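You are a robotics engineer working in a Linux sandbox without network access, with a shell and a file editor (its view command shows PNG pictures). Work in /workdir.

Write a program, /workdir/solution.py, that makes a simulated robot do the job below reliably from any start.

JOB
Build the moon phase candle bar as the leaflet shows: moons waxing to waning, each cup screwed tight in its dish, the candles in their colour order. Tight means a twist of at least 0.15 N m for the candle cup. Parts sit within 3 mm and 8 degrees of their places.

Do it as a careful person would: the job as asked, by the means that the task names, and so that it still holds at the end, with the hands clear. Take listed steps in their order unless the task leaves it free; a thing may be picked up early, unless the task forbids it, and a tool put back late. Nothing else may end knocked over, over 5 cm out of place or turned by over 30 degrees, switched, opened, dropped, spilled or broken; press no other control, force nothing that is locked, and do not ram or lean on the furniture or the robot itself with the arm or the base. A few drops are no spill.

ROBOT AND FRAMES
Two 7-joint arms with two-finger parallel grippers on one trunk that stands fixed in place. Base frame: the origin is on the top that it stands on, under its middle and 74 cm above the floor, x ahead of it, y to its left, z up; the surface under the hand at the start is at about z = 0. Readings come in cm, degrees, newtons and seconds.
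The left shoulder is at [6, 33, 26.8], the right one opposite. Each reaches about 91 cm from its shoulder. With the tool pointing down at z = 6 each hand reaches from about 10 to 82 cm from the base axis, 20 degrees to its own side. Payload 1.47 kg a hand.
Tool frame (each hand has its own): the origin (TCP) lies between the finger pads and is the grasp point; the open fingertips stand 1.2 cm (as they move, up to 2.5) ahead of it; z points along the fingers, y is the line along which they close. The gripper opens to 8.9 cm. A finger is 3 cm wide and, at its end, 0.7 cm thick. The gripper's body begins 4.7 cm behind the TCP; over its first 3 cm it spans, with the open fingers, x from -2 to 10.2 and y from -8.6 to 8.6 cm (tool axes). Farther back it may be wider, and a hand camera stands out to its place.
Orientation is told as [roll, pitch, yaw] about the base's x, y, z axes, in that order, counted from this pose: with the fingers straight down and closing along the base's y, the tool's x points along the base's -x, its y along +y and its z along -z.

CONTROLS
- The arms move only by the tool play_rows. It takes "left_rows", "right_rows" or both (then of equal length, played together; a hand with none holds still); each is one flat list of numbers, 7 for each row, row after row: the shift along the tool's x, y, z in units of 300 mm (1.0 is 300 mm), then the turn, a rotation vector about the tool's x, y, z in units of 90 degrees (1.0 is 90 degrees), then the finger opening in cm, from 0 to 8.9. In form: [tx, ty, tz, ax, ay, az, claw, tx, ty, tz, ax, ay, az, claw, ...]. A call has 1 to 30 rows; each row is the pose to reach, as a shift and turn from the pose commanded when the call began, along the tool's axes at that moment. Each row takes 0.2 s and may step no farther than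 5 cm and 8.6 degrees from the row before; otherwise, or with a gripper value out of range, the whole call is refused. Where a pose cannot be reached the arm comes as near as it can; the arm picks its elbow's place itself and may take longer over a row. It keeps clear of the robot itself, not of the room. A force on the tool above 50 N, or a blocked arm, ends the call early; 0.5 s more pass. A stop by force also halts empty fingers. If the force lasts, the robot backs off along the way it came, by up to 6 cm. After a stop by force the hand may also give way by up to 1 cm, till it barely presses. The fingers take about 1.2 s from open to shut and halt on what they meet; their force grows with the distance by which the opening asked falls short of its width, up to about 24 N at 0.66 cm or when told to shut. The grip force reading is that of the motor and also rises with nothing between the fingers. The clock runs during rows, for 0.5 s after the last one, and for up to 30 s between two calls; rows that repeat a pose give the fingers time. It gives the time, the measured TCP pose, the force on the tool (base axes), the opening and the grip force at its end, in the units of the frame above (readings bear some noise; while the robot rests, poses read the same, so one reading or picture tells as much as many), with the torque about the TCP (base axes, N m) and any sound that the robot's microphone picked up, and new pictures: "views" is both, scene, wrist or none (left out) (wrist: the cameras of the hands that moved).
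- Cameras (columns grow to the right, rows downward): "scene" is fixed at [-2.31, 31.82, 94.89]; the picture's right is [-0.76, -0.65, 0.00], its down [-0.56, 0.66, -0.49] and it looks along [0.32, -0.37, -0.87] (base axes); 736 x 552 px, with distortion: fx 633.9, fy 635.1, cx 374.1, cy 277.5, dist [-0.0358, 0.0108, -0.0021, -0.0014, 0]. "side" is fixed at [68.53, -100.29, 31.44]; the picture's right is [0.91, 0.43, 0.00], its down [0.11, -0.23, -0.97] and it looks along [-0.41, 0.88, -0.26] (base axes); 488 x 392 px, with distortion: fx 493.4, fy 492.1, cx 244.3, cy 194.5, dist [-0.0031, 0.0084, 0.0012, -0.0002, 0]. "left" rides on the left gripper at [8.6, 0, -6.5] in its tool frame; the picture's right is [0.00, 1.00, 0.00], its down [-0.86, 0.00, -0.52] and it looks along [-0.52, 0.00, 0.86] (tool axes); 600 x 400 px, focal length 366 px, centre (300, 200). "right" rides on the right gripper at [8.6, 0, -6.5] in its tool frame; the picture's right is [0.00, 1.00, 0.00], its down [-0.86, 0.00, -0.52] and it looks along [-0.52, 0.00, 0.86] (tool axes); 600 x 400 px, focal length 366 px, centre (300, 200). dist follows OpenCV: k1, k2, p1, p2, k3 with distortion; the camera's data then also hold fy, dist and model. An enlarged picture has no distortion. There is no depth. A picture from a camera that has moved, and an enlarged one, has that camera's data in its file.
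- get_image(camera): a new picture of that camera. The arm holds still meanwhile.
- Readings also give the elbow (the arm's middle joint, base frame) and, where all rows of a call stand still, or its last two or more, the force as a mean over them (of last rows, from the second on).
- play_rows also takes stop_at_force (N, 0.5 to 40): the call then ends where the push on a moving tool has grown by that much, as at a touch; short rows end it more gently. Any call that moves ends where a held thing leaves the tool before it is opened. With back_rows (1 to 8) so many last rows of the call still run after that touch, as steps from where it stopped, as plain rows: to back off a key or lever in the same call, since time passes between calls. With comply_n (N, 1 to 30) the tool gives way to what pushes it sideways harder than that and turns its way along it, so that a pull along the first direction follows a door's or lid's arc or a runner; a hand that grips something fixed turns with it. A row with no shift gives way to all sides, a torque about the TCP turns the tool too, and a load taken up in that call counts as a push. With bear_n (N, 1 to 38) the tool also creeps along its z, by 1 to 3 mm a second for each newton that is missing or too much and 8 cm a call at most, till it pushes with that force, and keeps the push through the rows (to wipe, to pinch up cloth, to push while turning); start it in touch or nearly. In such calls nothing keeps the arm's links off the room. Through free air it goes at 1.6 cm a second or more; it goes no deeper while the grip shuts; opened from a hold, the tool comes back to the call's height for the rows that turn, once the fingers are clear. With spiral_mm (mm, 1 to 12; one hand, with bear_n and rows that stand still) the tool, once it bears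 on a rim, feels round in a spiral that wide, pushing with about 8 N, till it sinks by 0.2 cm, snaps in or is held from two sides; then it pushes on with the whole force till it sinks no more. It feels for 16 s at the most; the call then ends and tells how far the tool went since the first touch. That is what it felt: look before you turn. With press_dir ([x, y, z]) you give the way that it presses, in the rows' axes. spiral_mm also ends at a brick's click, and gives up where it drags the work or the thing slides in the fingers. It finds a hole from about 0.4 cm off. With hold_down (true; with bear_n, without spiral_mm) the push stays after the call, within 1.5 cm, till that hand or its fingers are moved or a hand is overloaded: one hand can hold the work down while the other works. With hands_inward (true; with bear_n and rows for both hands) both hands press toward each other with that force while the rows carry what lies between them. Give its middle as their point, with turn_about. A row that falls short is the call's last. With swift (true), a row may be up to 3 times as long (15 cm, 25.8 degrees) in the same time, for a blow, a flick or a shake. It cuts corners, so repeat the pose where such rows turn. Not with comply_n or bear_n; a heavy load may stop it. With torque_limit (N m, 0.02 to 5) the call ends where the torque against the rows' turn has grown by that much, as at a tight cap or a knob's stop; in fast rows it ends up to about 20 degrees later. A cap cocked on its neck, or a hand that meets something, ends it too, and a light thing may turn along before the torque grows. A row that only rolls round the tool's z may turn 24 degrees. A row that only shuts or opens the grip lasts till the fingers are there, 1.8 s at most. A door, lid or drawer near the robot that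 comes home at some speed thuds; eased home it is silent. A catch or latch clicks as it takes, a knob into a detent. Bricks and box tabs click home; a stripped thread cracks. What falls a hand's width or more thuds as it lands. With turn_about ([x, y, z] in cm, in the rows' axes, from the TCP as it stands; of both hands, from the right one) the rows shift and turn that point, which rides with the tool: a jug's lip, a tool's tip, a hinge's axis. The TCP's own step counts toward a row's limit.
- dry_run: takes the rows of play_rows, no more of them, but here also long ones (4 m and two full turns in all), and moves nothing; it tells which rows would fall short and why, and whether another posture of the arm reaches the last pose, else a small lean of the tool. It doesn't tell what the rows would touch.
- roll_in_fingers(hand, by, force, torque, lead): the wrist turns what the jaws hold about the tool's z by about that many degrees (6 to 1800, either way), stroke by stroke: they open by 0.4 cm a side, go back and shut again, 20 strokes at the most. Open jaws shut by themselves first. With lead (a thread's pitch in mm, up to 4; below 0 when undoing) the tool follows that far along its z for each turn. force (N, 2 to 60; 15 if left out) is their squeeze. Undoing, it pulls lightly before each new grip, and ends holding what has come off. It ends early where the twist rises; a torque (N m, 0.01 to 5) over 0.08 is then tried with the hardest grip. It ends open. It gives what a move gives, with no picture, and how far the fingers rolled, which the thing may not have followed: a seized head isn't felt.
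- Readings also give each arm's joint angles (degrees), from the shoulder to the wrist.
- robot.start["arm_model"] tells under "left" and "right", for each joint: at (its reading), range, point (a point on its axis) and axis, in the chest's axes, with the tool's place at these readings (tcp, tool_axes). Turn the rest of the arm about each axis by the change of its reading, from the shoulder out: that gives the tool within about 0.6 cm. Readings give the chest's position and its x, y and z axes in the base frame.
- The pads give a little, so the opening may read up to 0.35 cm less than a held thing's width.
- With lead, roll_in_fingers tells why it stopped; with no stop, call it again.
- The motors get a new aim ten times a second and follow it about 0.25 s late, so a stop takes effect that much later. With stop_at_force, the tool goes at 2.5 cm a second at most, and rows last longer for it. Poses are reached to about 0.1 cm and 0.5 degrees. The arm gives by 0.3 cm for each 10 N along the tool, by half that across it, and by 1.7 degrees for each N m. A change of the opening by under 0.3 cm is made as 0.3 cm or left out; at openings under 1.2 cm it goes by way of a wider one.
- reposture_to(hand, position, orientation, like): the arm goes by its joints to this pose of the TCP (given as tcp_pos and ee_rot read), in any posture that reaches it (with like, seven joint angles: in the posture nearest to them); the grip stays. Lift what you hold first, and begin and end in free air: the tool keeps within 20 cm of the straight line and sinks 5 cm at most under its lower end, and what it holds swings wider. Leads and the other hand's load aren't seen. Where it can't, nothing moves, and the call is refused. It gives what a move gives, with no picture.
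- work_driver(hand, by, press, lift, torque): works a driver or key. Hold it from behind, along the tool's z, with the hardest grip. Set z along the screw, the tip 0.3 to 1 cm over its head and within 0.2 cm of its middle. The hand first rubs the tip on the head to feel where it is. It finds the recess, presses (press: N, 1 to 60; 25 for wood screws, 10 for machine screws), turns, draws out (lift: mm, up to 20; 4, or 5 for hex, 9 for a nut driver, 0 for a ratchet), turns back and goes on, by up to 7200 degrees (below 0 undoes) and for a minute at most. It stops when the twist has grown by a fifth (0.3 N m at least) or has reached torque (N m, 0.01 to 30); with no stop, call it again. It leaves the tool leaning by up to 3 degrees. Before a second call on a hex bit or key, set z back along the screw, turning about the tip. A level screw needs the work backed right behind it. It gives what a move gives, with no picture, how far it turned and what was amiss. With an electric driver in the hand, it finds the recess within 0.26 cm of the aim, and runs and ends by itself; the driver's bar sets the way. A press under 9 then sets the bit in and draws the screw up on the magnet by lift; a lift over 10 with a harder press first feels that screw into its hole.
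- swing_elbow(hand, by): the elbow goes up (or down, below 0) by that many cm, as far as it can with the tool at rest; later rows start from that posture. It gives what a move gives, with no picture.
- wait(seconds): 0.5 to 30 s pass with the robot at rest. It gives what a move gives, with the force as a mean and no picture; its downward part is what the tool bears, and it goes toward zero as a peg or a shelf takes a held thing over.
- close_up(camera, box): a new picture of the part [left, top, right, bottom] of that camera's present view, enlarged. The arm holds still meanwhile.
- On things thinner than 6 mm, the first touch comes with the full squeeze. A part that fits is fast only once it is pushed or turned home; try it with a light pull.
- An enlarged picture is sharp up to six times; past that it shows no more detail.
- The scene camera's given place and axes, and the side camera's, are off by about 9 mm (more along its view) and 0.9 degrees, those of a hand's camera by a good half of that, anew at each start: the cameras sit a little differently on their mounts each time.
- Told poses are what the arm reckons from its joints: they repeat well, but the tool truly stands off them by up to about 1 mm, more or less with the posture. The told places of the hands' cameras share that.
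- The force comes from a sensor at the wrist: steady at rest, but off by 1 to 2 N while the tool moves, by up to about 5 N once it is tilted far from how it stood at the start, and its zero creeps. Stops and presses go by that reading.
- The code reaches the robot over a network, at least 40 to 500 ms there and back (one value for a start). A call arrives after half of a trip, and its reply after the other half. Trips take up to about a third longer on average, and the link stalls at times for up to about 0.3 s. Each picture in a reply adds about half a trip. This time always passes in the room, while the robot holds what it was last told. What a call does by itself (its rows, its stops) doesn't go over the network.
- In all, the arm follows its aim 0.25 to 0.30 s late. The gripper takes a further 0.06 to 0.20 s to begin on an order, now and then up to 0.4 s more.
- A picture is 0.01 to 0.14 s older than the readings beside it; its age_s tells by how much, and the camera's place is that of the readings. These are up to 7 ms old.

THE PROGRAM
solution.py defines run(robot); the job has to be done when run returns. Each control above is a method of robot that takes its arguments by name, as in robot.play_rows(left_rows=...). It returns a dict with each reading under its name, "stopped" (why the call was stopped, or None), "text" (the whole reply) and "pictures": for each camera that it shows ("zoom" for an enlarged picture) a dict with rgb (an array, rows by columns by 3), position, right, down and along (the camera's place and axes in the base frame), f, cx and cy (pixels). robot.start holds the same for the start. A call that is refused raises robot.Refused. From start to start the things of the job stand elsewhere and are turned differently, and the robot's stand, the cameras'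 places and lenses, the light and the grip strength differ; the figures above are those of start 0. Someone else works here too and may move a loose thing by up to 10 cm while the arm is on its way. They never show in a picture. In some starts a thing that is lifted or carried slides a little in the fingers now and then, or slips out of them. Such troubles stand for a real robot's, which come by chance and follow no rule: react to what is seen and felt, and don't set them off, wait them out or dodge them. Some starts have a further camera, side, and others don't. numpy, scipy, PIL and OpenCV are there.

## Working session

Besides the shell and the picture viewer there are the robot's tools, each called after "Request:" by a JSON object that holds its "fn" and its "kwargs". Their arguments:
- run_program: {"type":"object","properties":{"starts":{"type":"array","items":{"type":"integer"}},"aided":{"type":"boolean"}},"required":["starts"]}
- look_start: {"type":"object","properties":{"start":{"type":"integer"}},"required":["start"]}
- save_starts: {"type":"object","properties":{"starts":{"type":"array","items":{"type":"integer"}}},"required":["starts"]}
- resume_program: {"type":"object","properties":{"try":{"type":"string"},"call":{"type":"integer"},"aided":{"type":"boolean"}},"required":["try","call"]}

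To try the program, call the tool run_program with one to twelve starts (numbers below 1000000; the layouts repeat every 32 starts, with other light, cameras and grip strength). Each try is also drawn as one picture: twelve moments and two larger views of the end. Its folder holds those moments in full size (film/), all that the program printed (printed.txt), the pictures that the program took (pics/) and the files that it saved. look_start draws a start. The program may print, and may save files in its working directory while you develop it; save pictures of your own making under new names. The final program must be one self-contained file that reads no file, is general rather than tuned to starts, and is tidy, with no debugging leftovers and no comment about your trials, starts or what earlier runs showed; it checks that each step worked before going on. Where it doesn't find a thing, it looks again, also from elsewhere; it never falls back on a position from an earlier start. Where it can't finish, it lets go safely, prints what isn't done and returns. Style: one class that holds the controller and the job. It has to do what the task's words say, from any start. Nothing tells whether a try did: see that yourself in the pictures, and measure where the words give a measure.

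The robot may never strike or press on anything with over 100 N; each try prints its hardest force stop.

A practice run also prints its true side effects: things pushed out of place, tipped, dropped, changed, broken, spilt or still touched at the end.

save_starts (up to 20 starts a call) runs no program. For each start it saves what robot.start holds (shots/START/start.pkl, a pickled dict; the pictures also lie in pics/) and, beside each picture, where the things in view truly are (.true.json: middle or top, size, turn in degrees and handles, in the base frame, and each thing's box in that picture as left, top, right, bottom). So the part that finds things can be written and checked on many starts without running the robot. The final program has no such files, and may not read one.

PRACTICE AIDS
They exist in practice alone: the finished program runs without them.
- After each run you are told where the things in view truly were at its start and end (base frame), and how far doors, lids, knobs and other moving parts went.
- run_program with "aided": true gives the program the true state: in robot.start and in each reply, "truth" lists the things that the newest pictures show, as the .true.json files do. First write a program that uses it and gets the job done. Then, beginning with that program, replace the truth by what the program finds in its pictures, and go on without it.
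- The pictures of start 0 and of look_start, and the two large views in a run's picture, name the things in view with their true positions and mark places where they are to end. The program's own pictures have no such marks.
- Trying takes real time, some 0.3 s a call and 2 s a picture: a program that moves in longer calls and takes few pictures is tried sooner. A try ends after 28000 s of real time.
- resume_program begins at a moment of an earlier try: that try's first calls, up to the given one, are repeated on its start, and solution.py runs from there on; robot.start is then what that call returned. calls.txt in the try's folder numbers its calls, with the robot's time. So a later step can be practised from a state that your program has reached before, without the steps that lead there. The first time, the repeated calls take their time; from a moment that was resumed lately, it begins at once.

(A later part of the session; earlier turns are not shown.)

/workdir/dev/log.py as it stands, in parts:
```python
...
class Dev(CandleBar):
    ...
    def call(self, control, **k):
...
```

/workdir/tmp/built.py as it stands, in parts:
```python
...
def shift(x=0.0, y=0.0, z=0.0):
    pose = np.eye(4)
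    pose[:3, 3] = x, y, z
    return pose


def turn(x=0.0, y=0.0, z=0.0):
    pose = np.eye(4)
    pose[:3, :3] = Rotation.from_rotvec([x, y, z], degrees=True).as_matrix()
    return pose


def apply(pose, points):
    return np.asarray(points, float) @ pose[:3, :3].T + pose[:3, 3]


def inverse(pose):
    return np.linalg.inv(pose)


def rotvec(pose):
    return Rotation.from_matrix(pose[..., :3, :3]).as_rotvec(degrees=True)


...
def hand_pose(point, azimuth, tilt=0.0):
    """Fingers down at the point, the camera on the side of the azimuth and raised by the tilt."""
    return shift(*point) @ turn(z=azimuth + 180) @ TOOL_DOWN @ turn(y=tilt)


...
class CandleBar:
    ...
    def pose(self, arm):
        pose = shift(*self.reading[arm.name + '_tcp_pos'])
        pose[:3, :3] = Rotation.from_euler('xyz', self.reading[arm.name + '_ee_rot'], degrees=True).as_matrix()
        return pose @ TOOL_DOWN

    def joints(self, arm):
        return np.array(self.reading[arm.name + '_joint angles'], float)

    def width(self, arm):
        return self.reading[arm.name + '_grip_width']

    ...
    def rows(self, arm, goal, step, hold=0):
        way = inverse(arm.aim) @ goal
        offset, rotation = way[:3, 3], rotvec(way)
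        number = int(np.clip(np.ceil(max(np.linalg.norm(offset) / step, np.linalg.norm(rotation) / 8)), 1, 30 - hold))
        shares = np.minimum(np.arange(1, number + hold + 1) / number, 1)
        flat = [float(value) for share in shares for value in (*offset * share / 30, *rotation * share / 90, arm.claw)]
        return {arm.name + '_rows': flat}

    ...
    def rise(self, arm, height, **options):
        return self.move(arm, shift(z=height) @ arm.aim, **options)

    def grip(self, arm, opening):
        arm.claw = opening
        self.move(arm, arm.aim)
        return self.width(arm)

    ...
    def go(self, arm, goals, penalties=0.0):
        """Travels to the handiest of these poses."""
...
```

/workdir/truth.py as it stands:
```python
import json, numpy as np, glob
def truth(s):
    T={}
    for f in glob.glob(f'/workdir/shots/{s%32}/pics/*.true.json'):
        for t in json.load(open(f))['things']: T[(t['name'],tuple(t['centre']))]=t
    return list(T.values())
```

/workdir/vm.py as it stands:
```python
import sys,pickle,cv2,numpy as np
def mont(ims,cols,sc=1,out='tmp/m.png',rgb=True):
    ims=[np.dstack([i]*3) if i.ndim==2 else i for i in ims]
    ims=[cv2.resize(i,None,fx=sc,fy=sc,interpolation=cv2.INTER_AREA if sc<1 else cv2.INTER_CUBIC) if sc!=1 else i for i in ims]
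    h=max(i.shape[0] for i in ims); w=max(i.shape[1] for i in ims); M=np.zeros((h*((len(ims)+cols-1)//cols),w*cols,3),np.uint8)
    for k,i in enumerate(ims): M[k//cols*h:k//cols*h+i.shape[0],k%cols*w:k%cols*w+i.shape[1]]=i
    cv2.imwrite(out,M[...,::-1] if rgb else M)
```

```bash
cd /workdir && cat src/e_survey.py dev/log.py res.py build.sh lg.sh off.py
```

```text
    # ------------------------------------------------------------------ looking round

    def look_from(self, arm, choices):
        """One view for each (poses, penalties) pair of which the arm can reach a pose."""
        views = []
        for poses, penalties in choices:
            try:
                self.go(arm, poses, penalties)
                views.append(self.look(arm))
            except Setback:
                continue
        if not views:
            raise Setback(f'the {arm.name} arm cannot get up to look')
        return views

    def sweep(self, arm):
        """Views from high up, all round the arm's column; no two sweeps running look from the same places."""
        arm.sweeps += 1
        stations = [(95, 34), (60, 46), (28, 36), (0, 48), (-30, 40), (-65, 38)]
        if arm.sweeps % 2 == 0:
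            stations = [(115, 40), (75, 33), (42, 50), (10, 35), (-20, 52), (-50, 34)]
        if not arm.parked:
            stations.reverse()
        return self.look_from(arm, [([self.around(arm, heading + aside, reach, 42, 18) for aside in (0, -8, 8)], [0, 1, 1])
                                    for heading, reach in stations])

    def circle_bar(self, arm=None):
        """Views of the bar from all sides and from two heights; by the arm at work if none is given."""
        arm = arm or min(self.arms, key=lambda arm: arm.parked)
        places, outward = np.arange(-18, 19, 6), bearing(self.bar[:3, 3] - arm.shoulder)
        return self.look_from(arm, [([hand_pose(apply(self.bar, [x, 0, (15, 26)[k % 2]]), outward + 45 * k - 157) for x in places],
                                     0.05 * abs(places - (-12, 12, 12, -12)[k % 4])) for k in range(8)])

    def get_bearings(self):
        """Finds the bar and the leaflet, calibrates the hand cameras and takes stock."""
        self.clutter[:] = 15
        self.clutter[self.cells([52, 0])[0]:] = 30
        self.map_obstacles()
        self.park(self.arms[1])
        views = []
        for _ in range(3):
            for arm in self.arms:
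                views += self.sweep(arm)
                self.learn_table_colour(arm, [view for view in views if view.arm is arm])
            (bar_score, bar), (leaflet_score, leaflet) = self.spot_bar(views), self.spot_leaflet(views)
            if min(bar_score, leaflet_score) > 0.4:
                break
        else:
            raise Setback('the bar or the leaflet is not in sight')
        self.bar, self.leaflet = bar, leaflet
        self.clutter[:] = 11.7
        self.map_obstacles()
        fits = []
        for arm in self.arms[::-1]:
            views += self.circle_bar(arm)
            fits.append(self.calibrate(self.best_views([view for view in views if view.arm is arm], self.bar[:3, 3], 11), self.bar))
        self.bar, agreement = max(fits, key=lambda fit: fit[1])
        if agreement < 0.3:
            raise Setback('the cameras cannot be calibrated on the bar')
        views = [self.unmasked(view) for view in views]
        self.leaflet = self.spot_leaflet(views)[1]
        self.take_stock(views)

    def survey(self):
        """Looks over the whole table afresh, and once more from elsewhere if a part is missing."""
        views = []
        for _ in range(2):
            for arm in sorted(self.arms, key=lambda arm: arm.parked):
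                views += self.sweep(arm)
            views += self.circle_bar()
            try:
                self.sight_bar(self.best_views(views, self.bar[:3, 3], 4))
            except Setback:
                bar = self.spot_bar(views)[1]
                bar = max(bar, bar @ turn(z=180), key=lambda pose: pose[:3, 0] @ self.bar[:3, 0])
                self.sight_bar(self.best_views(views, bar[:3, 3], 4), bar)
            self.take_stock(views)
            if not any(self.lacking(kind) for kind in WIDTHS):
                break

    def peer(self, arm, part, azimuths):
        """A slanting view of a part from one of these sides."""
        point, poses, penalties = middle(part), [], []
        for azimuth, aside, tilt, back in product(azimuths, (0, -20, 20), (-22, -8), (10, 17)):
            poses.append(hand_pose(point, azimuth + aside, tilt) @ shift(z=-back))
            sight = np.linspace(point, (poses[-1] @ arm.mount)[:3, 3], 20)[3:]
            hidden = self.room(np.c_[sight, np.ones(len(sight))]).min() < 0
            penalties.append(3 * hidden + 0.05 * abs(aside) + 0.05 * tilt + 0.05 * back)
        self.go(arm, poses, np.array(penalties))
        return self.look(arm)

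    def sight(self, views, guesses, radius, yaws=()):
        """The best of the guesses, fitted closely to the views."""
        part = self.recognise(views, guesses, radius, yaws)
        if part.score < 0.45:
            raise Setback(f'the {part.kind} is not where it was')
        outline = [np.vstack(part.shape[1:]), part.shape[0]] if part.kind == 'moon' else part.shape
        flat = shift(*part.pose[:3, 3]) @ turn(z=bearing(part.pose[:3, 1]) - 90)
        pieces = [(apply(inverse(flat) @ part.pose, piece), part.colour) for piece in outline]
        fitted, _ = self.align(views, flat, pieces, (3, 2, 2), (0.3, 0.3, 0, 0, 0, 3 * bool(yaws)))
        return moved(part, fitted @ inverse(flat) @ part.pose)

    def square_with_rack(self, view, pose):
        """A moon's pose turned so that the rack's edges run along it. Taken askew, it would jam and lift the rack."""
        grid = np.dstack(np.meshgrid(np.arange(-7, 7, 0.1), np.arange(-3.5, 3.5, 0.04), 0))

        def straightness(candidate):
            pixels = self.project(view, apply(candidate, grid))
            shown = self.sample(view.visible, pixels) > 0.99
            steps = np.diff(self.sample(self.feature(view, 'table'), pixels), axis=0) * (shown[1:] & shown[:-1])
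            return (steps.sum(1) ** 2).sum()

        return max((pose @ turn(z=yaw) for yaw in sorted(np.arange(-10, 10.1, 0.5), key=abs)), key=straightness)

    @staticmethod
    def cup_guesses(spot):
        poses = [shift(z=1.2) @ turn(z=yaw) @ turn(y=90) for yaw in range(0, 180, 20)] + [shift(z=1.55)]
        return [make_part('cup', None, spot @ pose) for pose in poses]

    def thread_shows(self, view, pose):
        """Whether the end of a cup that the pose's z points to has only the small hole, not the wide, dark socket."""
        centres = lattice((-0.3, 0.3), (-0.3, 0.3), (1.55, 1.55), 0.05)[:, None]
        inner, face = (np.median(self.sample(self.feature(view, 'light'), self.project(view, apply(pose, centres + circle(radius)))), 1)
                       for radius in (0.52, 0.97))
        return (inner > 0.56 * face).all()

    def inspect_cup(self, arm, cup):
        """Settles how a cup rests and which end is the socket.

        From one side alone, a standing cup and one that lies along the line of sight look alike.
        """
        views, sides = [], range(0, 360, 45) if standing(cup) else bearing(cup.pose[:3, 2]) + np.array([90, 270])
        for _ in range(4):
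            views.append(self.peer(arm, cup, sides))
            cup = self.sight(views, self.cup_guesses(shift(*cup.pose[:2, 3], self.floor(middle(cup)))), 1.5, (7, 3))
            eye = (inverse(cup.pose) @ self.camera(views[-1]))[:3, 3]
            if len(views) > 1 and abs(eye[2]) - 1.55 > 0.38 * np.linalg.norm(eye):
                near_end = cup.pose @ turn(y=180 * (eye[2] < 0))
                return moved(cup, near_end @ turn(y=180 * self.thread_shows(views[-1], near_end)))
            across = bearing(self.camera(views[0])[:3, 3] - middle(cup)) + 90
            doubtful = standing(cup) or (len(views) == 1 and abs(eye[2]) > abs(eye[1]))
            sides = (across if doubtful else bearing(cup.pose[:3, 2])) + np.array([0, 180])
        raise Setback('neither end of the cup can be seen')

    def inspect_moon(self, arm, moon):
        """Settles a moon's phase by its face."""
        view = self.peer(arm, moon, bearing(moon.pose[:3, 1]) + np.array([0, 180]))
        return self.sight([view], [make_part('moon', phase, moon.pose @ turn(z=yaw)) for phase in MOONS for yaw in (0, 180)], 1.5)

    def inspect(self, part):
        """Takes a closer look at a moon or a cup that is known only from afar."""
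        if part.known or part.kind not in ('moon', 'cup'):
            return
        self.map_obstacles()
        arms = sorted(self.arms, key=lambda arm: abs(np.linalg.norm((arm.shoulder - middle(part))[:2]) - 35) + 12 * arm.parked)
        for arm in arms:
            try:
                found = self.inspect_moon(arm, part) if part.kind == 'moon' else self.inspect_cup(arm, part)
                return vars(part).update(vars(found), known=True)
            except Setback:
                if arm is arms[-1]:
                    raise

    def sight_bar(self, views, guess=None):
        """Corrects the bar's pose; feeling for a hole may have dragged it a little."""
        guess = self.bar if guess is None else guess
        tall = [PLACES[key] for key in self.done if key[0] in ('moon', 'candle')]
        best, most = None, 0.4
        for offset in [np.zeros(3), *circle(0.5, number=6), *circle(1.0, number=10), *circle(1.6, number=14)] if views else []:
            start = guess @ shift(*offset)
            clear = [self.masked(view, [moved(part, start @ part.pose) for part in tall]) for view in views]
            bar, agreement = self.align(clear, start, self.bar_pieces(), (8, 4, 2))
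            if agreement > most and abs(rotvec(inverse(guess) @ bar)[2]) < 6:
                best, most = self.align(clear, bar, self.bar_pieces()[1:], (3, 2), (0.3, 0.3, 0, 0, 0, 1))[0], agreement
            if most > 0.65:
                break
        if best is None:
            raise Setback('the bar is not where it was')
        self.bar = best


import pickle, time, sys, traceback, zlib, base64
class Dev(CandleBar):
    saved, lines, n, step, states = [], [], 0, None, {}
    def snapshot(self):
        d = {k: v for k, v in vars(self).items() if k not in ('robot', 'levels', 'truth', 'features')}
        d['reading'] = {k: v for k, v in self.reading.items() if k not in ('pictures', 'truth')}
        self.states[self.n] = zlib.compress(pickle.dumps(d))
    def fit(self, arm, key):
        self.snapshot(); self.log('SNAP fit'); return super().fit(arm, key)
    def survey(self):
        self.snapshot(); self.log('SNAP survey'); return super().survey()
    def log(self, *a, show=False):
        s = '%d t%.0f %s ' % (self.n, self.reading['t'], self.step or '') + ' '.join(str(np.round(x, 2).tolist()) if isinstance(x, (np.ndarray, float, np.floating)) else str(x) for x in a)
        self.lines.append(s)
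        if show: print(s)
    def call(self, control, **k):
        try: r = super().call(control, **k)
        except self.robot.Refused as e:
            self.log('REFUSED', control, str(e)[:150]); raise
        self.n += 1
        if r.get('truth'): self.truth = r['truth']
        if r.get('stopped'):
            h = k.get('hand') or ('left' if 'left_rows' in k else 'right')
            self.log('stopped', control, r['stopped'][:70], np.array(r[h + '_tcp_pos']), 'F', np.array(r[h + '_ft_force']), 'w', r[h + '_grip_width'])
        if 'spiral_mm' in k: self.log('spiral text', [l[:200] for l in r['text'].split('\n') if not l.startswith(('left', 'right', 'chest', 't:', 'truth'))])
        snd = [l for l in r['text'].split('\n') if l.startswith('sound')]
        if snd: self.log(snd[0])
        if control == 'roll_in_fingers': self.log([l for l in r['text'].split('\n') if l.startswith(('fingers rolled', 'strokes'))], np.array(r[k['hand'] + '_tcp_pos']), 'q', np.round(r[k['hand'] + '_joint angles']).astype(int))
        return r
    def look(self, arm):
        self.truth = None
        v = super().look(arm)
        self.saved.append(dict(rgb=cv2.imencode('.png', v.rgb)[1], f=v.f, cx=v.centre[0] + .5, cy=v.centre[1] + .5, tool=v.tool, hand=arm.name, opening=v.opening,
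            tag=sys._getframe(1).f_code.co_name, n=self.n, step=self.step, load=arm.load and (arm.load.kind, arm.load.sort, arm.load.pose), bar=self.bar, done=set(self.done), truth=self.truth,
            parts=[(p.kind, p.sort, p.pose) for p in self.parts]))
        return v
    def calibrate(self, views, pose):
        r = super().calibrate(views, pose); self.log('calibrated', views[0].arm.name, len(views), 'agree', r[1], r[0][:2, 3], bearing(r[0][:3, 0])); return r
    def take_stock(self, views):
        t = time.time(); super().take_stock(views)
        self.log('stock', len(views), '%.0fs' % (time.time() - t), ' '.join('%s%s(%.0f,%.0f)%d' % (p.kind[:2], (p.sort or '')[:2], *middle(p)[:2], 100 * p.score) for p in self.parts))
    def sight(self, views, guesses, radius, yaws=()):
        try: p = super().sight(views, guesses, radius, yaws)
        except Setback: self.log('sight failed', self.recognise(views, guesses, radius, yaws).score); raise
        self.saved[-1]['found'] = (p.kind, p.sort, p.pose)
        self.log('sight', sys._getframe(1).f_code.co_name, p.kind, p.sort, p.pose[:3, 3], 'ax', p.pose[:3, 2], 'd', (p.pose - guesses[0].pose)[:2, 3], 'score', self.rate(views, p, .3).score); return p
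    def sight_bar(self, views, guess=None):
        b = self.bar
        try: super().sight_bar(views, guess)
        except Setback: self.log('BAR FAILED'); raise
        d = inverse(b) @ self.bar
        self.saved[-1]['found'] = self.bar
        self.log('bar d', d[:2, 3], bearing(d[:3, 0]))
    def blocked(self, arm, joints, why):
        self.log('BLOCKED', arm.name, why, self.joints(arm).round().astype(int), '->', joints.round().astype(int)); self.snapshot(); return super().blocked(arm, joints, why)
    def press(self, arm, seat, **k):
        h = super().press(arm, seat, **k); self.log('press', k, h, 'off', (self.pose(arm) - seat)[:2, 3]); return h
    def shows(self, views, key):
        self.log('shows', key, np.array([self.rate([v], self.target(key), .3).score for v in views])); return super().shows(views, key)
    def stage(self, part, t):
        self.log('stage to', t.goals[0][:3, 3], 'ax', t.goals[0][:3, 2]); return super().stage(part, t)
    def put_back(self, arm):
        self.log('put back'); return super().put_back(arm)
    def take(self, part, t):
        self.log('take', t.arm.name, part.kind, part.sort, 'cost', t.cost, 'tilt', np.degrees(np.arcsin(t.grasp[2, 0])), 'q', t.posture.round().astype(int))
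        super().take(part, t); self.log('held w', self.width(t.arm))
        if EXTRA: self.look(t.arm)
    def lower(self, arm, seat, depth):
        h = super().lower(arm, seat, depth); self.log('lower', h, 'F', np.array(self.reading[arm.name + '_ft_force'])); return h
    def find_way(self, arm, joints):
        w = super().find_way(arm, joints)
        if len(w) > 1: self.log('vias', len(w) - 1)
        return w
    def place(self, key):
        self.step = '%s%d' % key; self.snapshot(); self.log('SNAP real %.0f' % (time.time() - T0))
        if time.time() - T0 > LIMIT: raise RuntimeError('dev limit')
        try: return super().place(key)
        except Setback as e: self.log('SETBACK', e); raise
    def review(self):
        self.step = 'review'; self.snapshot(); self.log('SNAP review'); return super().review()
EXTRA = True
LIMIT = 6000
PATIENCE = 10
STATE = None
T0 = time.time()
def job(c):
    try: c.build()
    except Exception: print(traceback.format_exc()[-500:])
    c.finish()
def run(robot):
    t = time.time()
    if STATE:
        c = Dev.__new__(Dev); vars(c).update(misses=[], stale=False, features={}, view_count=0, random=np.random.default_rng(0)); vars(c).update(pickle.loads(zlib.decompress(base64.b64decode(STATE)))); c.robot = robot
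        if 'left_tcp_pos' in robot.start: c.reading = robot.start
        c.map_obstacles(); c.get_bearings = lambda: None
    else: c = Dev(robot)
    c.patience = PATIENCE
    try: job(c)
    except Exception: print(traceback.format_exc()[-500:])
    print('done', len(c.done), 'calls', c.n, 't', c.reading['t'], 'real %.0f' % (time.time() - t), 'cpu %.0f' % time.process_time(), 'MB', __import__('resource').getrusage(0).ru_maxrss // 1024)
    open('log.txt', 'w').write('\n'.join(c.lines) + '\n')
    pickle.dump(dict(states=c.states, views=c.saved, mounts=[a.mount for a in c.arms], colours=[getattr(a, 'table_colour', None) for a in c.arms], leaflet=c.leaflet, clutter=c.clutter.astype(np.float16)), open('views.pkl', 'wb'))
# usage: res.py run start call [job file]
import sys,pickle,base64,subprocess
D=pickle.load(open(f'/workdir/runs/{sys.argv[1]}_start{sys.argv[2]}/views.pkl','rb'))
s=open('/workdir/dev/log.py').read()+'\nSTATE = %r\n'%base64.b64encode(D['states'][int(sys.argv[3])]).decode()
if len(sys.argv)>4: s+=open(sys.argv[4]).read()
open('/workdir/tmp/tail.py','w').write(s); subprocess.run(['/workdir/build.sh','tmp/tail.py'])
#!/bin/bash
# usage: build.sh [dev tail]
cd /workdir; cat src/[a-z]_*.py $1 > solution.py; python -c "import ast;ast.parse(open('solution.py').read())" && wc -l solution.py
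#!/bin/bash
# usage: lg.sh run start step-regex
grep -E " ($3) " runs/$1_start$2/log.txt | grep -v "the force on the tool changed\|SNAP fit\|REFUSED" | sed 's/stopped play_rows stopped in row//; s/ None / /; s/inspect_/i_/; s/, /,/g' | cut -c1-${4:-170}
import glob,pickle,sys,time,os
sys.path.insert(0,'/workdir')
src=''.join(open(f).read() for f in sorted(glob.glob('/workdir/src/[a-z]_*.py')))
open('/workdir/tmp/built.py','w').write(src)
exec(compile(src,'/workdir/tmp/built.py','exec'))
from truth import truth
from vm import mont
np.set_printoptions(precision=2,suppress=True,linewidth=200)

class Fake:
    Refused=Exception
    def __init__(s,n): s.start=pickle.load(open(f'/workdir/shots/{n%32}/start.pkl','rb'))
def load(run,n):
    c=CandleBar(Fake(n)); V=[]
    for v in pickle.load(open(f'/workdir/runs/{run}_start{n}/views.pkl','rb')):
        w=c.make_view(c.arms[HANDS.index(v['hand'])],v,v['tool'],v['opening']); w.tag=v['tag']; V.append(w)
    for a in c.arms: c.learn_table_colour(a,[v for v in V if v.arm is a and v.tag=='s'])
    return c,V
def yaw(p): return bearing(p[:3,0])
def draw(c,v,pose,pieces,im=None,col=(0,255,0),sc=1):
    im=cv2.resize(v.rgb,None,fx=sc,fy=sc,interpolation=cv2.INTER_CUBIC) if im is None else im
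    for p in pieces:
        p=p[0] if isinstance(p,tuple) else p
        uv=np.clip((c.project(v,apply(pose,p))+.5)*sc-.5,-4000,4000)
        cv2.polylines(im,[cv2.convexHull(np.int32(uv*16))],True,col,1,cv2.LINE_AA,4)
    return im
def load2(run,n,tags=None):
    D=pickle.load(open(f'/workdir/runs/{run}_start{n}/views.pkl','rb')); c=CandleBar(Fake(n if n%32<22 else 0)); V=[]
    for a,m,col in zip(c.arms,D['mounts'],D['colours']): a.mount,a.table_colour=m,col
    c.leaflet=D['leaflet']; c.clutter=D['clutter'].astype(np.float32)
    for v in D['views']:
        if tags and v['tag'] not in tags: continue
        v=dict(v,rgb=cv2.imdecode(v['rgb'],1)); w=c.make_view(c.arms[HANDS.index(v['hand'])],v,v['tool'],v['opening'])
        w.load=v['load'] and make_part(*v['load'])
        for k in ('tag','n','step','bar','done','truth','parts'): setattr(w,k,v[k])
        w.found=v.get('found'); V.append(w)
    return c,V
def marks(c,v,pose,pieces,reach,im,sc):
    for p,name in pieces:
        pts,px,nm,sh=c.edge_marks(v,pose,p,name,reach)
        for u,s in zip(px,sh): cv2.circle(im,tuple(int(x) for x in (u+.5)*sc),1,(255,255,0) if s else (255,0,0),-1)
    return im
import zlib,re
def state(run,n,call,D=None):
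    D=D or pickle.load(open(f'/workdir/runs/{run}_start{n}/views.pkl','rb'))
    c=CandleBar.__new__(CandleBar); c.misses=[]; c.features={}; c.view_count=0; c.random=np.random.default_rng(0); vars(c).update(pickle.loads(zlib.decompress(D['states'][call]))); c.robot=Fake(0); c.map_obstacles(); return c
def loglines(run,n): return open(f'/workdir/runs/{run}_start{n}/log.txt').read().split('\n')
def desc(P): return '(%.0f,%.0f,%.0f az%.0f t%.0f)'%(*P[:3,3],bearing(P[:3,0]+1e-9*P[:3,2]),np.degrees(np.arcsin(P[2,0])))
```

```bash
cd /workdir && ./lg.sh 041 78 "cup2" 200 | head -70; ls runs/041_start78
```

```text
442 t840 cup2 SNAP real 2120
442 t840 cup2 vias 1
449 t851 cup2 sight i_cup cup [15.55,-35.17,1.2] ax [-0.33,0.94,0.0] d [-0.09,0.01] score 0.92
451 t854 cup2 sight i_cup cup [15.61,-35.15,1.2] ax [-0.33,0.95,0.0] d [0.06,0.02] score 0.89
451 t854 cup2 stage to [30.0,-48.0,1.55] ax [0.0,0.0,1.0]
451 t854 cup2 take right cup cost 3.66 tilt 55.0 q [-55,39,-3,127,-167,-69,2]
452 t859 cup2 vias 1
458 t867 cup2 BLOCKED right the arm cannot get down there [-53,40,-5,127,-166,-69,0] -> [-55,39,-3,127,-167,-69,2]
458 t867 cup2 stage to [30.0,-48.0,1.55] ax [0.0,0.0,1.0]
458 t867 cup2 take right cup cost 3.92 tilt 55.0 q [-146,70,81,147,-36,93,-119]
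459 t872 cup2 vias 2
467 t884 cup2 BLOCKED right the arm cannot get down there [-146,69,81,147,-35,93,-120] -> [-146,70,81,147,-36,93,-119]
467 t884 cup2 stage to [30.0,-48.0,1.55] ax [0.0,0.0,1.0]
467 t884 cup2 take right cup cost 5.96 tilt 55.0 q [63,-89,-101,132,138,-87,81]
468 t890 cup2 vias 5
480 t911 cup2 BLOCKED right the arm cannot get down there [64,-86,-103,132,140,-85,78] -> [63,-89,-101,132,138,-87,81]
480 t911 cup2 stage to [30.0,-48.0,1.55] ax [0.0,0.0,1.0]
480 t911 cup2 take right cup cost 6.25 tilt 45.0 q [2,-14,-58,158,3,72,-161]
481 t917 cup2 vias 1
487 t926 cup2 BLOCKED right the arm cannot get down there [2,-14,-58,158,2,72,-162] -> [2,-14,-58,158,3,72,-161]
487 t926 cup2 stage to [30.0,-48.0,1.55] ax [0.0,0.0,1.0]
487 t926 cup2 take right cup cost 7.45 tilt -25.0 q [57,-76,-77,158,132,-76,-78]
492 t938 cup2 BLOCKED right the arm cannot get down there [56,-74,-77,158,133,-74,-80] -> [57,-76,-77,158,132,-76,-78]
492 t938 cup2 stage to [30.0,-40.0,1.2] ax [0.5,0.87,0.0]
492 t938 cup2 take right cup cost 8.52 tilt 43.08 q [-43,-5,0,155,10,76,-152]
498 t954 cup2 BLOCKED right the arm cannot get down there [-40,-5,-2,155,10,76,-152] -> [-43,-5,0,155,10,76,-152]
498 t954 cup2 SETBACK the arm cannot get down there
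500 t957 cup2 SNAP survey
542 t1006 cup2 bar d [-0.03,-0.02] -0.01
542 t1006 cup2 stock 20 4s cagr(36,-11)71 caye(36,-6)69 care(36,-16)68 cabl(37,-1)75 cu(16,-35)85 cu(18,-48)80
542 t1006 cup2 SNAP real 2466
547 t1019 cup2 sight i_cup cup [15.53,-35.16,1.2] ax [-0.32,0.95,0.0] d [-0.1,-0.06] score 0.93
549 t1021 cup2 sight i_cup cup [15.59,-35.13,1.2] ax [-0.31,0.95,0.0] d [0.06,0.03] score 0.9
549 t1021 cup2 stage to [30.0,-40.0,1.55] ax [0.0,0.0,1.0]
549 t1021 cup2 take right cup cost 11.98 tilt 55.0 q [-56,39,-2,127,-167,-68,2]
550 t1032 cup2 vias 1
556 t1040 cup2 BLOCKED right the arm cannot get down there [-54,40,-5,127,-166,-69,0] -> [-56,39,-2,127,-167,-68,2]
556 t1040 cup2 stage to [30.0,-40.0,1.55] ax [0.0,0.0,1.0]
556 t1040 cup2 take right cup cost 12.25 tilt 55.0 q [-147,70,81,147,-36,93,-119]
557 t1051 cup2 vias 2
564 t1064 cup2 BLOCKED right the arm cannot get down there [-147,69,81,147,-35,93,-120] -> [-147,70,81,147,-36,93,-119]
564 t1064 cup2 stage to [30.0,-50.0,1.2] ax [0.0,1.0,0.0]
564 t1064 cup2 take right cup cost 13.56 tilt 46.14 q [-26,35,-14,128,-167,-69,15]
565 t1076 cup2 vias 4
575 t1098 cup2 BLOCKED right the arm cannot get down there [-24,35,-15,128,-166,-69,14] -> [-26,35,-14,128,-167,-69,15]
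575 t1098 cup2 stage to [30.0,-40.0,1.55] ax [0.0,0.0,1.0]
575 t1098 cup2 take right cup cost 14.27 tilt 55.0 q [62,-89,-101,133,138,-87,81]
576 t1109 cup2 vias 3
584 t1124 cup2 BLOCKED right the arm cannot get down there [63,-86,-103,132,140,-85,79] -> [62,-89,-101,133,138,-87,81]
584 t1124 cup2 stage to [30.0,-50.0,1.2] ax [0.0,1.0,0.0]
584 t1124 cup2 take right cup cost 14.31 tilt 45.0 q [-1,-14,-56,158,3,72,-162]
585 t1134 cup2 vias 1
591 t1144 cup2 BLOCKED right the arm cannot get down there [-1,-14,-56,158,3,72,-161] -> [-1,-14,-56,158,3,72,-162]
591 t1144 cup2 stage to [30.0,-50.0,1.2] ax [0.0,1.0,0.0]
591 t1144 cup2 take right cup cost 15.08 tilt -25.0 q [56,-76,-77,158,132,-75,-78]
596 t1160 cup2 BLOCKED right the arm cannot get down there [56,-74,-77,158,133,-74,-80] -> [56,-76,-77,158,132,-75,-78]
596 t1160 cup2 SETBACK the arm cannot get down there
598 t1163 cup2 SNAP survey
598 t1163 cup2 vias 1
643 t1213 cup2 bar d [-0.0,0.0] -0.04
643 t1213 cup2 stock 20 7s cagr(36,-11)65 caye(36,-6)69 care(36,-16)67 cabl(37,-1)74 cu(16,-35)84 cu(18,-48)80
643 t1213 cup2 SNAP real 2904
648 t1227 cup2 sight i_cup cup [15.54,-35.19,1.2] ax [-0.33,0.94,0.0] d [-0.1,-0.01] score 0.92
650 t1229 cup2 sight i_cup cup [15.6,-35.14,1.2] ax [-0.29,0.96,0.0] d [0.06,0.05] score 0.9
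650 t1229 cup2 stage to [30.0,-50.0,1.2] ax [0.0,1.0,0.0]
650 t1229 cup2 take right cup cost 16.07 tilt 40.16 q [62,-92,-90,145,133,-87,117]
656 t1248 cup2 BLOCKED right the arm cannot get down there [61,-86,-91,144,135,-83,112] -> [62,-92,-90,145,133,-87,117]
656 t1248 cup2 stage to [30.0,-50.0,1.2] ax [0.0,1.0,0.0]
656 t1248 cup2 take right cup cost 16.61 tilt 43.08 q [-44,-5,0,155,11,76,-152]
657 t1260 cup2 vias 1
calls.txt
film
film.png
log.txt
pics
printed.txt
solution.py
views.pkl
```

```bash
cd /workdir && ./lg.sh 041 85 "candle2" 260 | head -40
```

```text
628 t1359 candle2 SNAP real 3194
628 t1359 candle2 take right candle red cost 0.0 tilt 0.0 q [18,-20,0,149,0,51,3]
629 t1361 candle2 vias 1
633 t1363 candle2 sight take candle red [37.94,-22.52,0.6] ax [0.0,0.0,1.0] d [-0.58,0.03] score 0.76
637 t1372 candle2 held w 1.29
638 t1372 candle2 vias 1
642 t1374 candle2 bar d [-0.04,0.05] -0.05
644 t1379 candle2 lower 1.58 F [-0.1,0.0,1.2]
645 t1381 candle2 press {} 1.58 off [0.08,0.08]
646 t1398 candle2 spiral text ['the right tool went since the first touch: [-0.02,0.27,-0.13]']
646 t1398 candle2 press {'spiral_mm': 3} 1.44 off [0.05,0.33]
649 t1401 candle2 bar d [0.03,0.01] -0.09
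649 t1401 candle2 shows ('candle',2) [0.0]
649 t1401 candle2 vias 1
652 t1405 candle2 bar d [0.01,0.05] -0.06
652 t1405 candle2 shows ('candle',2) [0.06]
652 t1405 candle2 vias 1
655 t1409 candle2 bar d [-0.11,-0.06] 0.26
655 t1409 candle2 shows ('candle',2) [0.07]
655 t1409 candle2 SETBACK the candle is not seen in its place
657 t1412 candle2 SNAP survey
682 t1439 candle2 vias 1
689 t1447 candle2 vias 1
692 t1450 candle2 vias 1
701 t1459 candle2 bar d [0.02,0.04] 0.2
701 t1459 candle2 stock 20 2s cabl(44,-8)73
742 t1510 candle2 bar d [-0.0,-0.01] -0.04
742 t1510 candle2 stock 40 5s cabl(44,-8)74
742 t1510 candle2 SNAP real 3557
742 t1510 candle2 SETBACK no candle for this place is in sight
742 t1510 candle2 SNAP survey
767 t1547 candle2 vias 1
774 t1557 candle2 vias 1
777 t1560 candle2 vias 1
786 t1569 candle2 bar d [-0.03,0.0] 0.07
786 t1569 candle2 stock 20 2s cabl(44,-8)74
827 t1621 candle2 bar d [-0.0,-0.01] -0.04
827 t1621 candle2 stock 40 6s cabl(44,-8)75
827 t1621 candle2 SNAP real 3778
827 t1621 candle2 SETBACK no candle for this place is in sight
```

```bash
cd /workdir && sed -n 455,462p runs/041_start78/calls.txt | cut -c1-400; cat > tmp/probe78.py <<'EOF'

def job(c):
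    arm = c.arms[1]
    part = min([p for p in c.parts if p.kind == 'cup'], key=lambda p: np.linalg.norm(p.pose[:2,3]-[15.6,-35.2]))
    print('pose', np.round(c.pose(arm)[:3,3],2), c.joints(arm))
    arm.aim = c.pose(arm)
    goal = arm.aim @ shift(z=7)
    r = c.call('dry_run', **c.rows(arm, goal, 0.5))
    print(r['text'][:1500]); print({k: v for k, v in r.items() if k != 'text' and k != 'truth'})
EOF
python res.py 041 78 458 tmp/probe78.py
```

```text
455 864.4 s reposture_to
456 866.0 s reposture_to
457 867.3 s reposture_to
458 867.3 s dry_run
459 871.6 s play_rows
460 874.4 s reposture_to
461 876.3 s reposture_to
462 878.0 s reposture_to
1592 solution.py
```

Request:
{"fn": "resume_program", "kwargs": {"try": "041_start78", "call": 457}}

```text
start 78: the program ran to its end; ended at 869 s after 1 calls; force stops 0; side effects: none; picture: runs/042_start78/film.png
truly, at the start (base frame, cm): candle bar middle [24.6, -9.8, 1.7], turned -89.0 degrees; crescent moon middle [38.5, 11.6, 4.1], turned -90.0 degrees; half moon middle [41.7, -41.4, 4.1], turned 76.0 degrees; gibbous moon middle [38.5, 22.8, 4.1], turned -90.0 degrees; full moon middle [38.5, 17.8, 4.1], turned -90.0 degrees; gibbous moon middle [43.2, -35.7, 4.1], turned -104.0 degrees; half moon middle [38.5, 7.1, 4.1], turned 90.0 degrees; crescent moon middle [44.9, -28.9, 4.1], turned -104.0 degrees; drip dish middle [54.7, 11.6, 0.6], turned 3.0 degrees; drip dish middle [26.3, 28.1, 0.6], turned -84.0 degrees; drip dish middle [7.7, -9.4, 0.6], turned -59.0 degrees; drip dish middle [8.7, -23.2, 0.6], turned 138.0 degrees; chime candle middle [36.1, -11.3, 5.6], turned -94.0 degrees; chime candle middle [36.4, -6.1, 5.6], turned -94.0 degrees; chime candle middle [35.7,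 -16.4, 5.6], turned -94.0 degrees; chime candle middle [36.8, -0.9, 5.6], turned -94.0 degrees
truly, at the end (base frame, cm): candle bar middle [24.7, -9.9, 1.7], turned -89.0 degrees; crescent moon middle [28.2, 7.0, 4.3], turned -90.0 degrees; half moon middle [28.4, -20.9, 4.3], turned 90.0 degrees; gibbous moon middle [28.3, -4.6, 4.3], turned -90.0 degrees; full moon middle [28.3, -9.8, 4.3], turned -90.0 degrees; gibbous moon middle [28.4, -15.1, 4.3], turned 91.0 degrees; half moon middle [28.2, 1.2, 4.3], turned -90.0 degrees; crescent moon middle [28.4, -26.7, 4.3], turned 90.0 degrees; drip dish middle [22.3, -4.9, 2.7], turned -72.0 degrees; drip dish middle [22.2, 5.2, 2.7], turned -148.0 degrees; drip dish middle [22.4, -14.9, 2.8], turned 136.0 degrees; drip dish middle [22.4, -24.8, 2.8], turned -176.0 degrees; chime candle middle [36.1, -11.3, 5.6], turned -94.0 degrees; chime candle middle [36.4, -6.1, 5.6], turned -94.0 degrees; chime candle middle [35.7, -16.4, 5.6], turned -94.0 degrees; chime candle middle [36.8, -0.9, 5.6], turned -94.0 degrees
pose [ 18.08 -42.25   6.72] [ -53.1   39.5   -5.5  127.2 -165.7  -68.9   -0.3]
right hand would fall short: row 11, 12, 13, 14 (row 11: the arm would meet the robot's body; short by 0.5 cm and 0.0 degrees; no clear posture reaches the last pose from here)
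{'stopped': None, 'right hand would fall short': "row 11, 12, 13, 14 (row 11: the arm would meet the robot's body; short by 0.5 cm and 0.0 degrees; no clear posture reaches the last pose from here)", 'pictures': {}}
done 13 calls 459 t 868.5 real 1 cpu 1 MB 122
```

```bash
cd /workdir && ls runs/042_start78/film runs/042_start78/; ls shots/78/pics 2>/dev/null
```

```text
runs/042_start78/:
calls.txt
film
film.png
log.txt
printed.txt
solution.py
views.pkl

runs/042_start78/film:
00_0s.png
01_35s.png
02_61s.png
03_105s.png
04_133s.png
05_188s.png
06_233s.png
07_329s.png
08_409s.png
09_620s.png
10_728s.png
11_869s.png
000_left.json
000_left.png
000_left.true.json
000_right.json
000_right.png
000_right.true.json
000_scene.json
000_scene.png
000_scene.true.json
000_side.json
000_side.png
000_side.true.json
```

View /workdir/runs/042_start78/film.png

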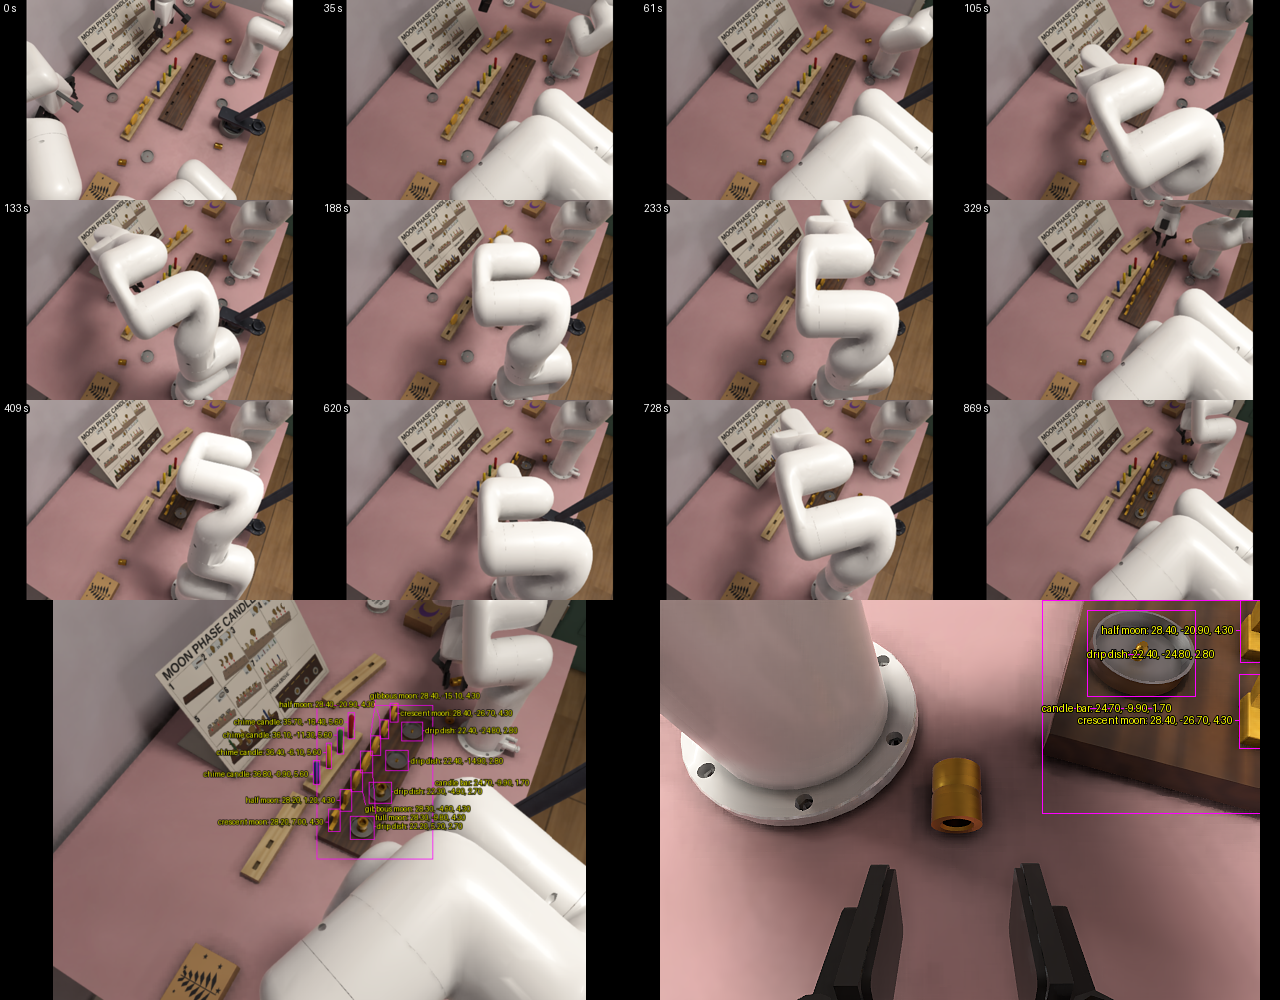

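```bash
cd /workdir && cat > tmp/probe78.py <<'EOF'

import re
def first_short(c, arm, poses, claw):
    flat = []
    for g in poses:
        way = inverse(arm.aim) @ g
        flat += [float(v) for v in (*way[:3,3]/30, *rotvec(way)/90, claw)]
    t = c.call('dry_run', **{arm.name+'_rows': flat})['text']
    m = re.search(r'\(row (\d+): ([^;]*);', t)
    return (int(m.group(1)), m.group(2)) if m else (None, '')
def job(c):
    arm = c.arms[1]
    arm.aim = c.pose(arm)
    P = arm.aim.copy(); out = []
    print(arm.shoulder, c.width(arm))
    for claw in (0, 3.5, 8.9):
        poses = [P @ shift(z=0.25*(i+1)) for i in range(30)]
        print('claw', claw, first_short(c, arm, poses, claw))
    for dy in (-2, -1, 1, 2, 3, 4):
        poses = [P @ shift(y=dy)] + [P @ shift(y=dy, z=0.3*(i+1)) for i in range(29)]
        r = first_short(c, arm, poses, 3.5); print('dy', dy, r, None if r[0] is None else np.round(poses[r[0]-1][:3,3],2))
    for dz in (1, 2, 4, 6, 10):
        poses = [shift(z=dz) @ P] + [shift(z=dz) @ P @ shift(z=0.3*(i+1)) for i in range(29)]
        r = first_short(c, arm, poses, 3.5); print('dz', dz, r, None if r[0] is None else np.round(poses[r[0]-1][:3,3],2))
    print(np.round(P,2))
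EOF
python res.py 041 78 458 tmp/probe78.py
```

```text
1608 solution.py
```

Request:
{"fn": "resume_program", "kwargs": {"try": "041_start78", "call": 457}}

```text
start 78: the program ran to its end; ended at 870 s after 14 calls; force stops 0; side effects: none; picture: runs/043_start78/film.png
truly, at the start (base frame, cm): candle bar middle [24.6, -9.8, 1.7], turned -89.0 degrees; crescent moon middle [38.5, 11.6, 4.1], turned -90.0 degrees; half moon middle [41.7, -41.4, 4.1], turned 76.0 degrees; gibbous moon middle [38.5, 22.8, 4.1], turned -90.0 degrees; full moon middle [38.5, 17.8, 4.1], turned -90.0 degrees; gibbous moon middle [43.2, -35.7, 4.1], turned -104.0 degrees; half moon middle [38.5, 7.1, 4.1], turned 90.0 degrees; crescent moon middle [44.9, -28.9, 4.1], turned -104.0 degrees; drip dish middle [54.7, 11.6, 0.6], turned 3.0 degrees; drip dish middle [26.3, 28.1, 0.6], turned -84.0 degrees; drip dish middle [7.7, -9.4, 0.6], turned -59.0 degrees; drip dish middle [8.7, -23.2, 0.6], turned 138.0 degrees; chime candle middle [36.1, -11.3, 5.6], turned -94.0 degrees; chime candle middle [36.4, -6.1, 5.6], turned -94.0 degrees; chime candle middle [35.7, -16.4, 5.6], turned -94.0 degrees; chime candle middle [36.8, -0.9, 5.6], turned -94.0 degrees
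truly, at the end (base frame, cm): candle bar middle [24.7, -9.9, 1.7], turned -89.0 degrees; crescent moon middle [28.2, 7.0, 4.3], turned -90.0 degrees; half moon middle [28.4, -20.9, 4.3], turned 90.0 degrees; gibbous moon middle [28.3, -4.6, 4.3], turned -90.0 degrees; full moon middle [28.3, -9.8, 4.3], turned -90.0 degrees; gibbous moon middle [28.4, -15.1, 4.3], turned 91.0 degrees; half moon middle [28.2, 1.2, 4.3], turned -90.0 degrees; crescent moon middle [28.4, -26.7, 4.3], turned 90.0 degrees; drip dish middle [22.3, -4.9, 2.7], turned -72.0 degrees; drip dish middle [22.2, 5.2, 2.7], turned -148.0 degrees; drip dish middle [22.4, -14.9, 2.8], turned 136.0 degrees; drip dish middle [22.4, -24.8, 2.8], turned -176.0 degrees; chime candle middle [36.1, -11.3, 5.6], turned -94.0 degrees; chime candle middle [36.4, -6.1, 5.6], turned -94.0 degrees; chime candle middle [35.7, -16.4, 5.6], turned -94.0 degrees; chime candle middle [36.8, -0.9, 5.6], turned -94.0 degrees
[  5.9834 -33.0012  26.8   ] 3.51
claw 0 (22, "the arm would meet the robot's body")
claw 3.5 (22, "the arm would meet the robot's body")
claw 8.9 (22, "the arm would meet the robot's body")
dy -2 (14, "the arm would meet the robot's body") [ 15.16 -39.88   4.48]
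dy -1 (16, "the arm would meet the robot's body") [ 15.94 -39.09   4.14]
dy 1 (None, '') None
dy 2 (None, '') None
dy 3 (None, '') None
dy 4 (None, '') None
dz 1 (19, "the arm would meet the robot's body") [ 16.65 -38.06   4.62]
dz 2 (19, "the arm would meet the robot's body") [ 16.65 -38.06   5.62]
dz 4 (19, "the arm would meet the robot's body") [ 16.65 -38.06   7.62]
dz 6 (21, "the arm would meet the robot's body") [ 16.49 -37.6    9.28]
dz 10 (25, "the arm would meet the robot's body") [ 16.18 -36.67  12.59]
[[ -0.19   0.95  -0.26  18.08]
 [  0.54   0.32   0.78 -42.25]
 [  0.82   0.    -0.57   6.72]
 [  0.     0.     0.     1.  ]]
done 13 calls 472 t 868.5 real 12 cpu 1 MB 123
```

```bash
cd /workdir && cat > tmp/probe78.py <<'EOF'

import re
def dry(c, arm, poses, claw):
    flat = []
    for g in poses:
        way = inverse(arm.aim) @ g
        flat += [float(v) for v in (*way[:3,3]/30, *rotvec(way)/90, claw)]
    return c.call('dry_run', **{arm.name+'_rows': flat})['text'].split('\n')[0]
def job(c):
    arm = c.arms[1]
    arm.aim = c.pose(arm)
    P = arm.aim.copy(); out = []
    for w in (3.5, 1.5, 7):
        c.grip(arm, w)
        for dy in (-1, 0, 0.5, 1, 2, 4):
            poses = [P @ shift(y=dy)] + [P @ shift(y=dy, z=0.3*(i+1)) for i in range(29)]
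            t = dry(c, arm, poses, w); print('w', w, 'dy', dy, re.sub(r'(, \d+)+ \(', '.. (', t)[11:190])
EOF
python res.py 041 78 458 tmp/probe78.py
```

```text
1600 solution.py
```

Request:
{"fn": "resume_program", "kwargs": {"try": "041_start78", "call": 457}}

```text
start 78: the program ran to its end; ended at 874 s after 21 calls; force stops 0; side effects: none; picture: runs/044_start78/film.png
truly, at the start (base frame, cm): candle bar middle [24.6, -9.8, 1.7], turned -89.0 degrees; crescent moon middle [38.5, 11.6, 4.1], turned -90.0 degrees; half moon middle [41.7, -41.4, 4.1], turned 76.0 degrees; gibbous moon middle [38.5, 22.8, 4.1], turned -90.0 degrees; full moon middle [38.5, 17.8, 4.1], turned -90.0 degrees; gibbous moon middle [43.2, -35.7, 4.1], turned -104.0 degrees; half moon middle [38.5, 7.1, 4.1], turned 90.0 degrees; crescent moon middle [44.9, -28.9, 4.1], turned -104.0 degrees; drip dish middle [54.7, 11.6, 0.6], turned 3.0 degrees; drip dish middle [26.3, 28.1, 0.6], turned -84.0 degrees; drip dish middle [7.7, -9.4, 0.6], turned -59.0 degrees; drip dish middle [8.7, -23.2, 0.6], turned 138.0 degrees; chime candle middle [36.1, -11.3, 5.6], turned -94.0 degrees; chime candle middle [36.4, -6.1, 5.6], turned -94.0 degrees; chime candle middle [35.7, -16.4, 5.6], turned -94.0 degrees; chime candle middle [36.8, -0.9, 5.6], turned -94.0 degrees
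truly, at the end (base frame, cm): candle bar middle [24.7, -9.9, 1.7], turned -89.0 degrees; crescent moon middle [28.2, 7.0, 4.3], turned -90.0 degrees; half moon middle [28.4, -20.9, 4.3], turned 90.0 degrees; gibbous moon middle [28.3, -4.6, 4.3], turned -90.0 degrees; full moon middle [28.3, -9.8, 4.3], turned -90.0 degrees; gibbous moon middle [28.4, -15.1, 4.3], turned 91.0 degrees; half moon middle [28.2, 1.2, 4.3], turned -90.0 degrees; crescent moon middle [28.4, -26.7, 4.3], turned 90.0 degrees; drip dish middle [22.3, -4.9, 2.7], turned -72.0 degrees; drip dish middle [22.2, 5.2, 2.7], turned -148.0 degrees; drip dish middle [22.4, -14.9, 2.8], turned 136.0 degrees; drip dish middle [22.4, -24.8, 2.8], turned -176.0 degrees; chime candle middle [36.1, -11.3, 5.6], turned -94.0 degrees; chime candle middle [36.4, -6.1, 5.6], turned -94.0 degrees; chime candle middle [35.7, -16.4, 5.6], turned -94.0 degrees; chime candle middle [36.8, -0.9, 5.6], turned -94.0 degrees
w 3.5 dy -1 would fall short: row 16.. (row 16: the arm would meet the robot's body; short by 0.4 cm and 0.0 degrees; no clear posture reaches the last pose from here)
w 3.5 dy 0 would fall short: row 19.. (row 19: the arm would meet the robot's body; short by 0.4 cm and 0.0 degrees; no clear posture reaches the last pose from here)
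w 3.5 dy 0.5 would fall short: row 21.. (row 21: the arm would meet the robot's body; short by 0.4 cm and 0.0 degrees; no clear posture reaches the last pose from here; it does with the tool t
w 3.5 dy 1 s in reach
w 3.5 dy 2 s in reach
w 3.5 dy 4 s in reach
w 1.5 dy -1 would fall short: row 19.. (row 19: the arm would meet the robot's body; short by 0.5 cm and 0.0 degrees; no clear posture reaches the last pose from here)
w 1.5 dy 0 s in reach
w 1.5 dy 0.5 s in reach
w 1.5 dy 1 s in reach
w 1.5 dy 2 s in reach
w 1.5 dy 4 s in reach
w 7 dy -1 would fall short: row 15.. (row 15: the arm would meet the robot's body; short by 0.4 cm and 0.0 degrees; no clear posture reaches the last pose from here)
w 7 dy 0 would fall short: row 17.. (row 17: the arm would meet the robot's body; short by 0.5 cm and 0.0 degrees; no clear posture reaches the last pose from here)
w 7 dy 0.5 would fall short: row 18.. (row 18: the arm would meet the robot's body; short by 0.5 cm and 0.0 degrees; no clear posture reaches the last pose from here)
w 7 dy 1 would fall short: row 19.. (row 19: the arm would meet the robot's body; short by 0.5 cm and 0.0 degrees; no clear posture reaches the last pose from here)
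w 7 dy 2 would fall short: row 22.. (row 22: the arm would meet the robot's body; short by 0.4 cm and 0.0 degrees; no clear posture reaches the last pose from here; it does with the tool t
w 7 dy 4 s in reach
done 13 calls 479 t 873.1 real 17 cpu 1 MB 122
```

```bash
cd /workdir && cat > tmp/probe78.py <<'EOF'

import re
def dry(c, arm, poses, claw):
    flat = []
    for g in poses:
        way = inverse(arm.aim) @ g
        flat += [float(v) for v in (*way[:3,3]/30, *rotvec(way)/90, claw)]
    t = c.call('dry_run', **{arm.name+'_rows': flat})['text'].split('\n')[0]
    m = re.search(r'\(row (\d+): ([^;]*); short by ([\d.]+) cm and ([\d.]+)', t)
    return (int(m.group(1)), m.group(2), m.group(3), m.group(4)) if m else None
def job(c):
    arm = c.arms[1]
    arm.aim = c.pose(arm); out = []
    c.grip(arm, 3.5); c.rise(arm, 8)
    S = shift(*arm.shoulder[:2])
    for cam in (180, 0):
        tilt = 45 if cam == 0 else -45
        try: c.go(arm, [hand_pose(apply(S, [22, 0, 18]), cam + 180, -tilt) if False else hand_pose(apply(S, [22, 0, 18]), cam, tilt * -1 if False else tilt * (-1))], 0.0)
        except Setback as e: print('no', cam, e); continue
        print('at', cam, np.round(arm.aim[:3, 2], 2), np.round(arm.aim[:3, 0], 2), c.joints(arm).round())
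        R0 = inverse(S) @ arm.aim; R0[:3, 3] = 0
        for az in (-90, -45, -20, 0, 20, 45, 90):
            line = []
            for z in (3, 6, 12):
                rs = 14.5 - 0.2 * np.arange(28)
                poses = [S @ turn(z=az/2) @ shift(22, 0, 18) @ R0, S @ turn(z=az) @ shift(20, 0, z) @ R0] + [S @ turn(z=az) @ shift(r, 0, z) @ R0 for r in rs]
                r = dry(c, arm, poses, 3.5)
                line.append('z%d: %s' % (z, None if r is None else ('r%.1f' % rs[r[0]-3] if r[0] > 2 else 'row%d' % r[0]) + ' ' + r[1][-12:] + ' ' + r[2] + '/' + r[3]))
            print(az, line)
EOF
python - <<'EOF'
exec(open('/workdir/off.py').read())
for cam,t in ((0,45),(0,-45),(180,45),(180,-45)):
    P=hand_pose([0,0,0],cam,t); print(cam,t,P[:3,2],P[:3,0])
EOF
```

```text
0 45 [ 0.71 -0.   -0.71] [ 0.71 -0.    0.71]
0 -45 [-0.71  0.   -0.71] [ 0.71 -0.   -0.71]
180 45 [-0.71  0.   -0.71] [-0.71  0.    0.71]
180 -45 [ 0.71 -0.   -0.71] [-0.71  0.   -0.71]
```

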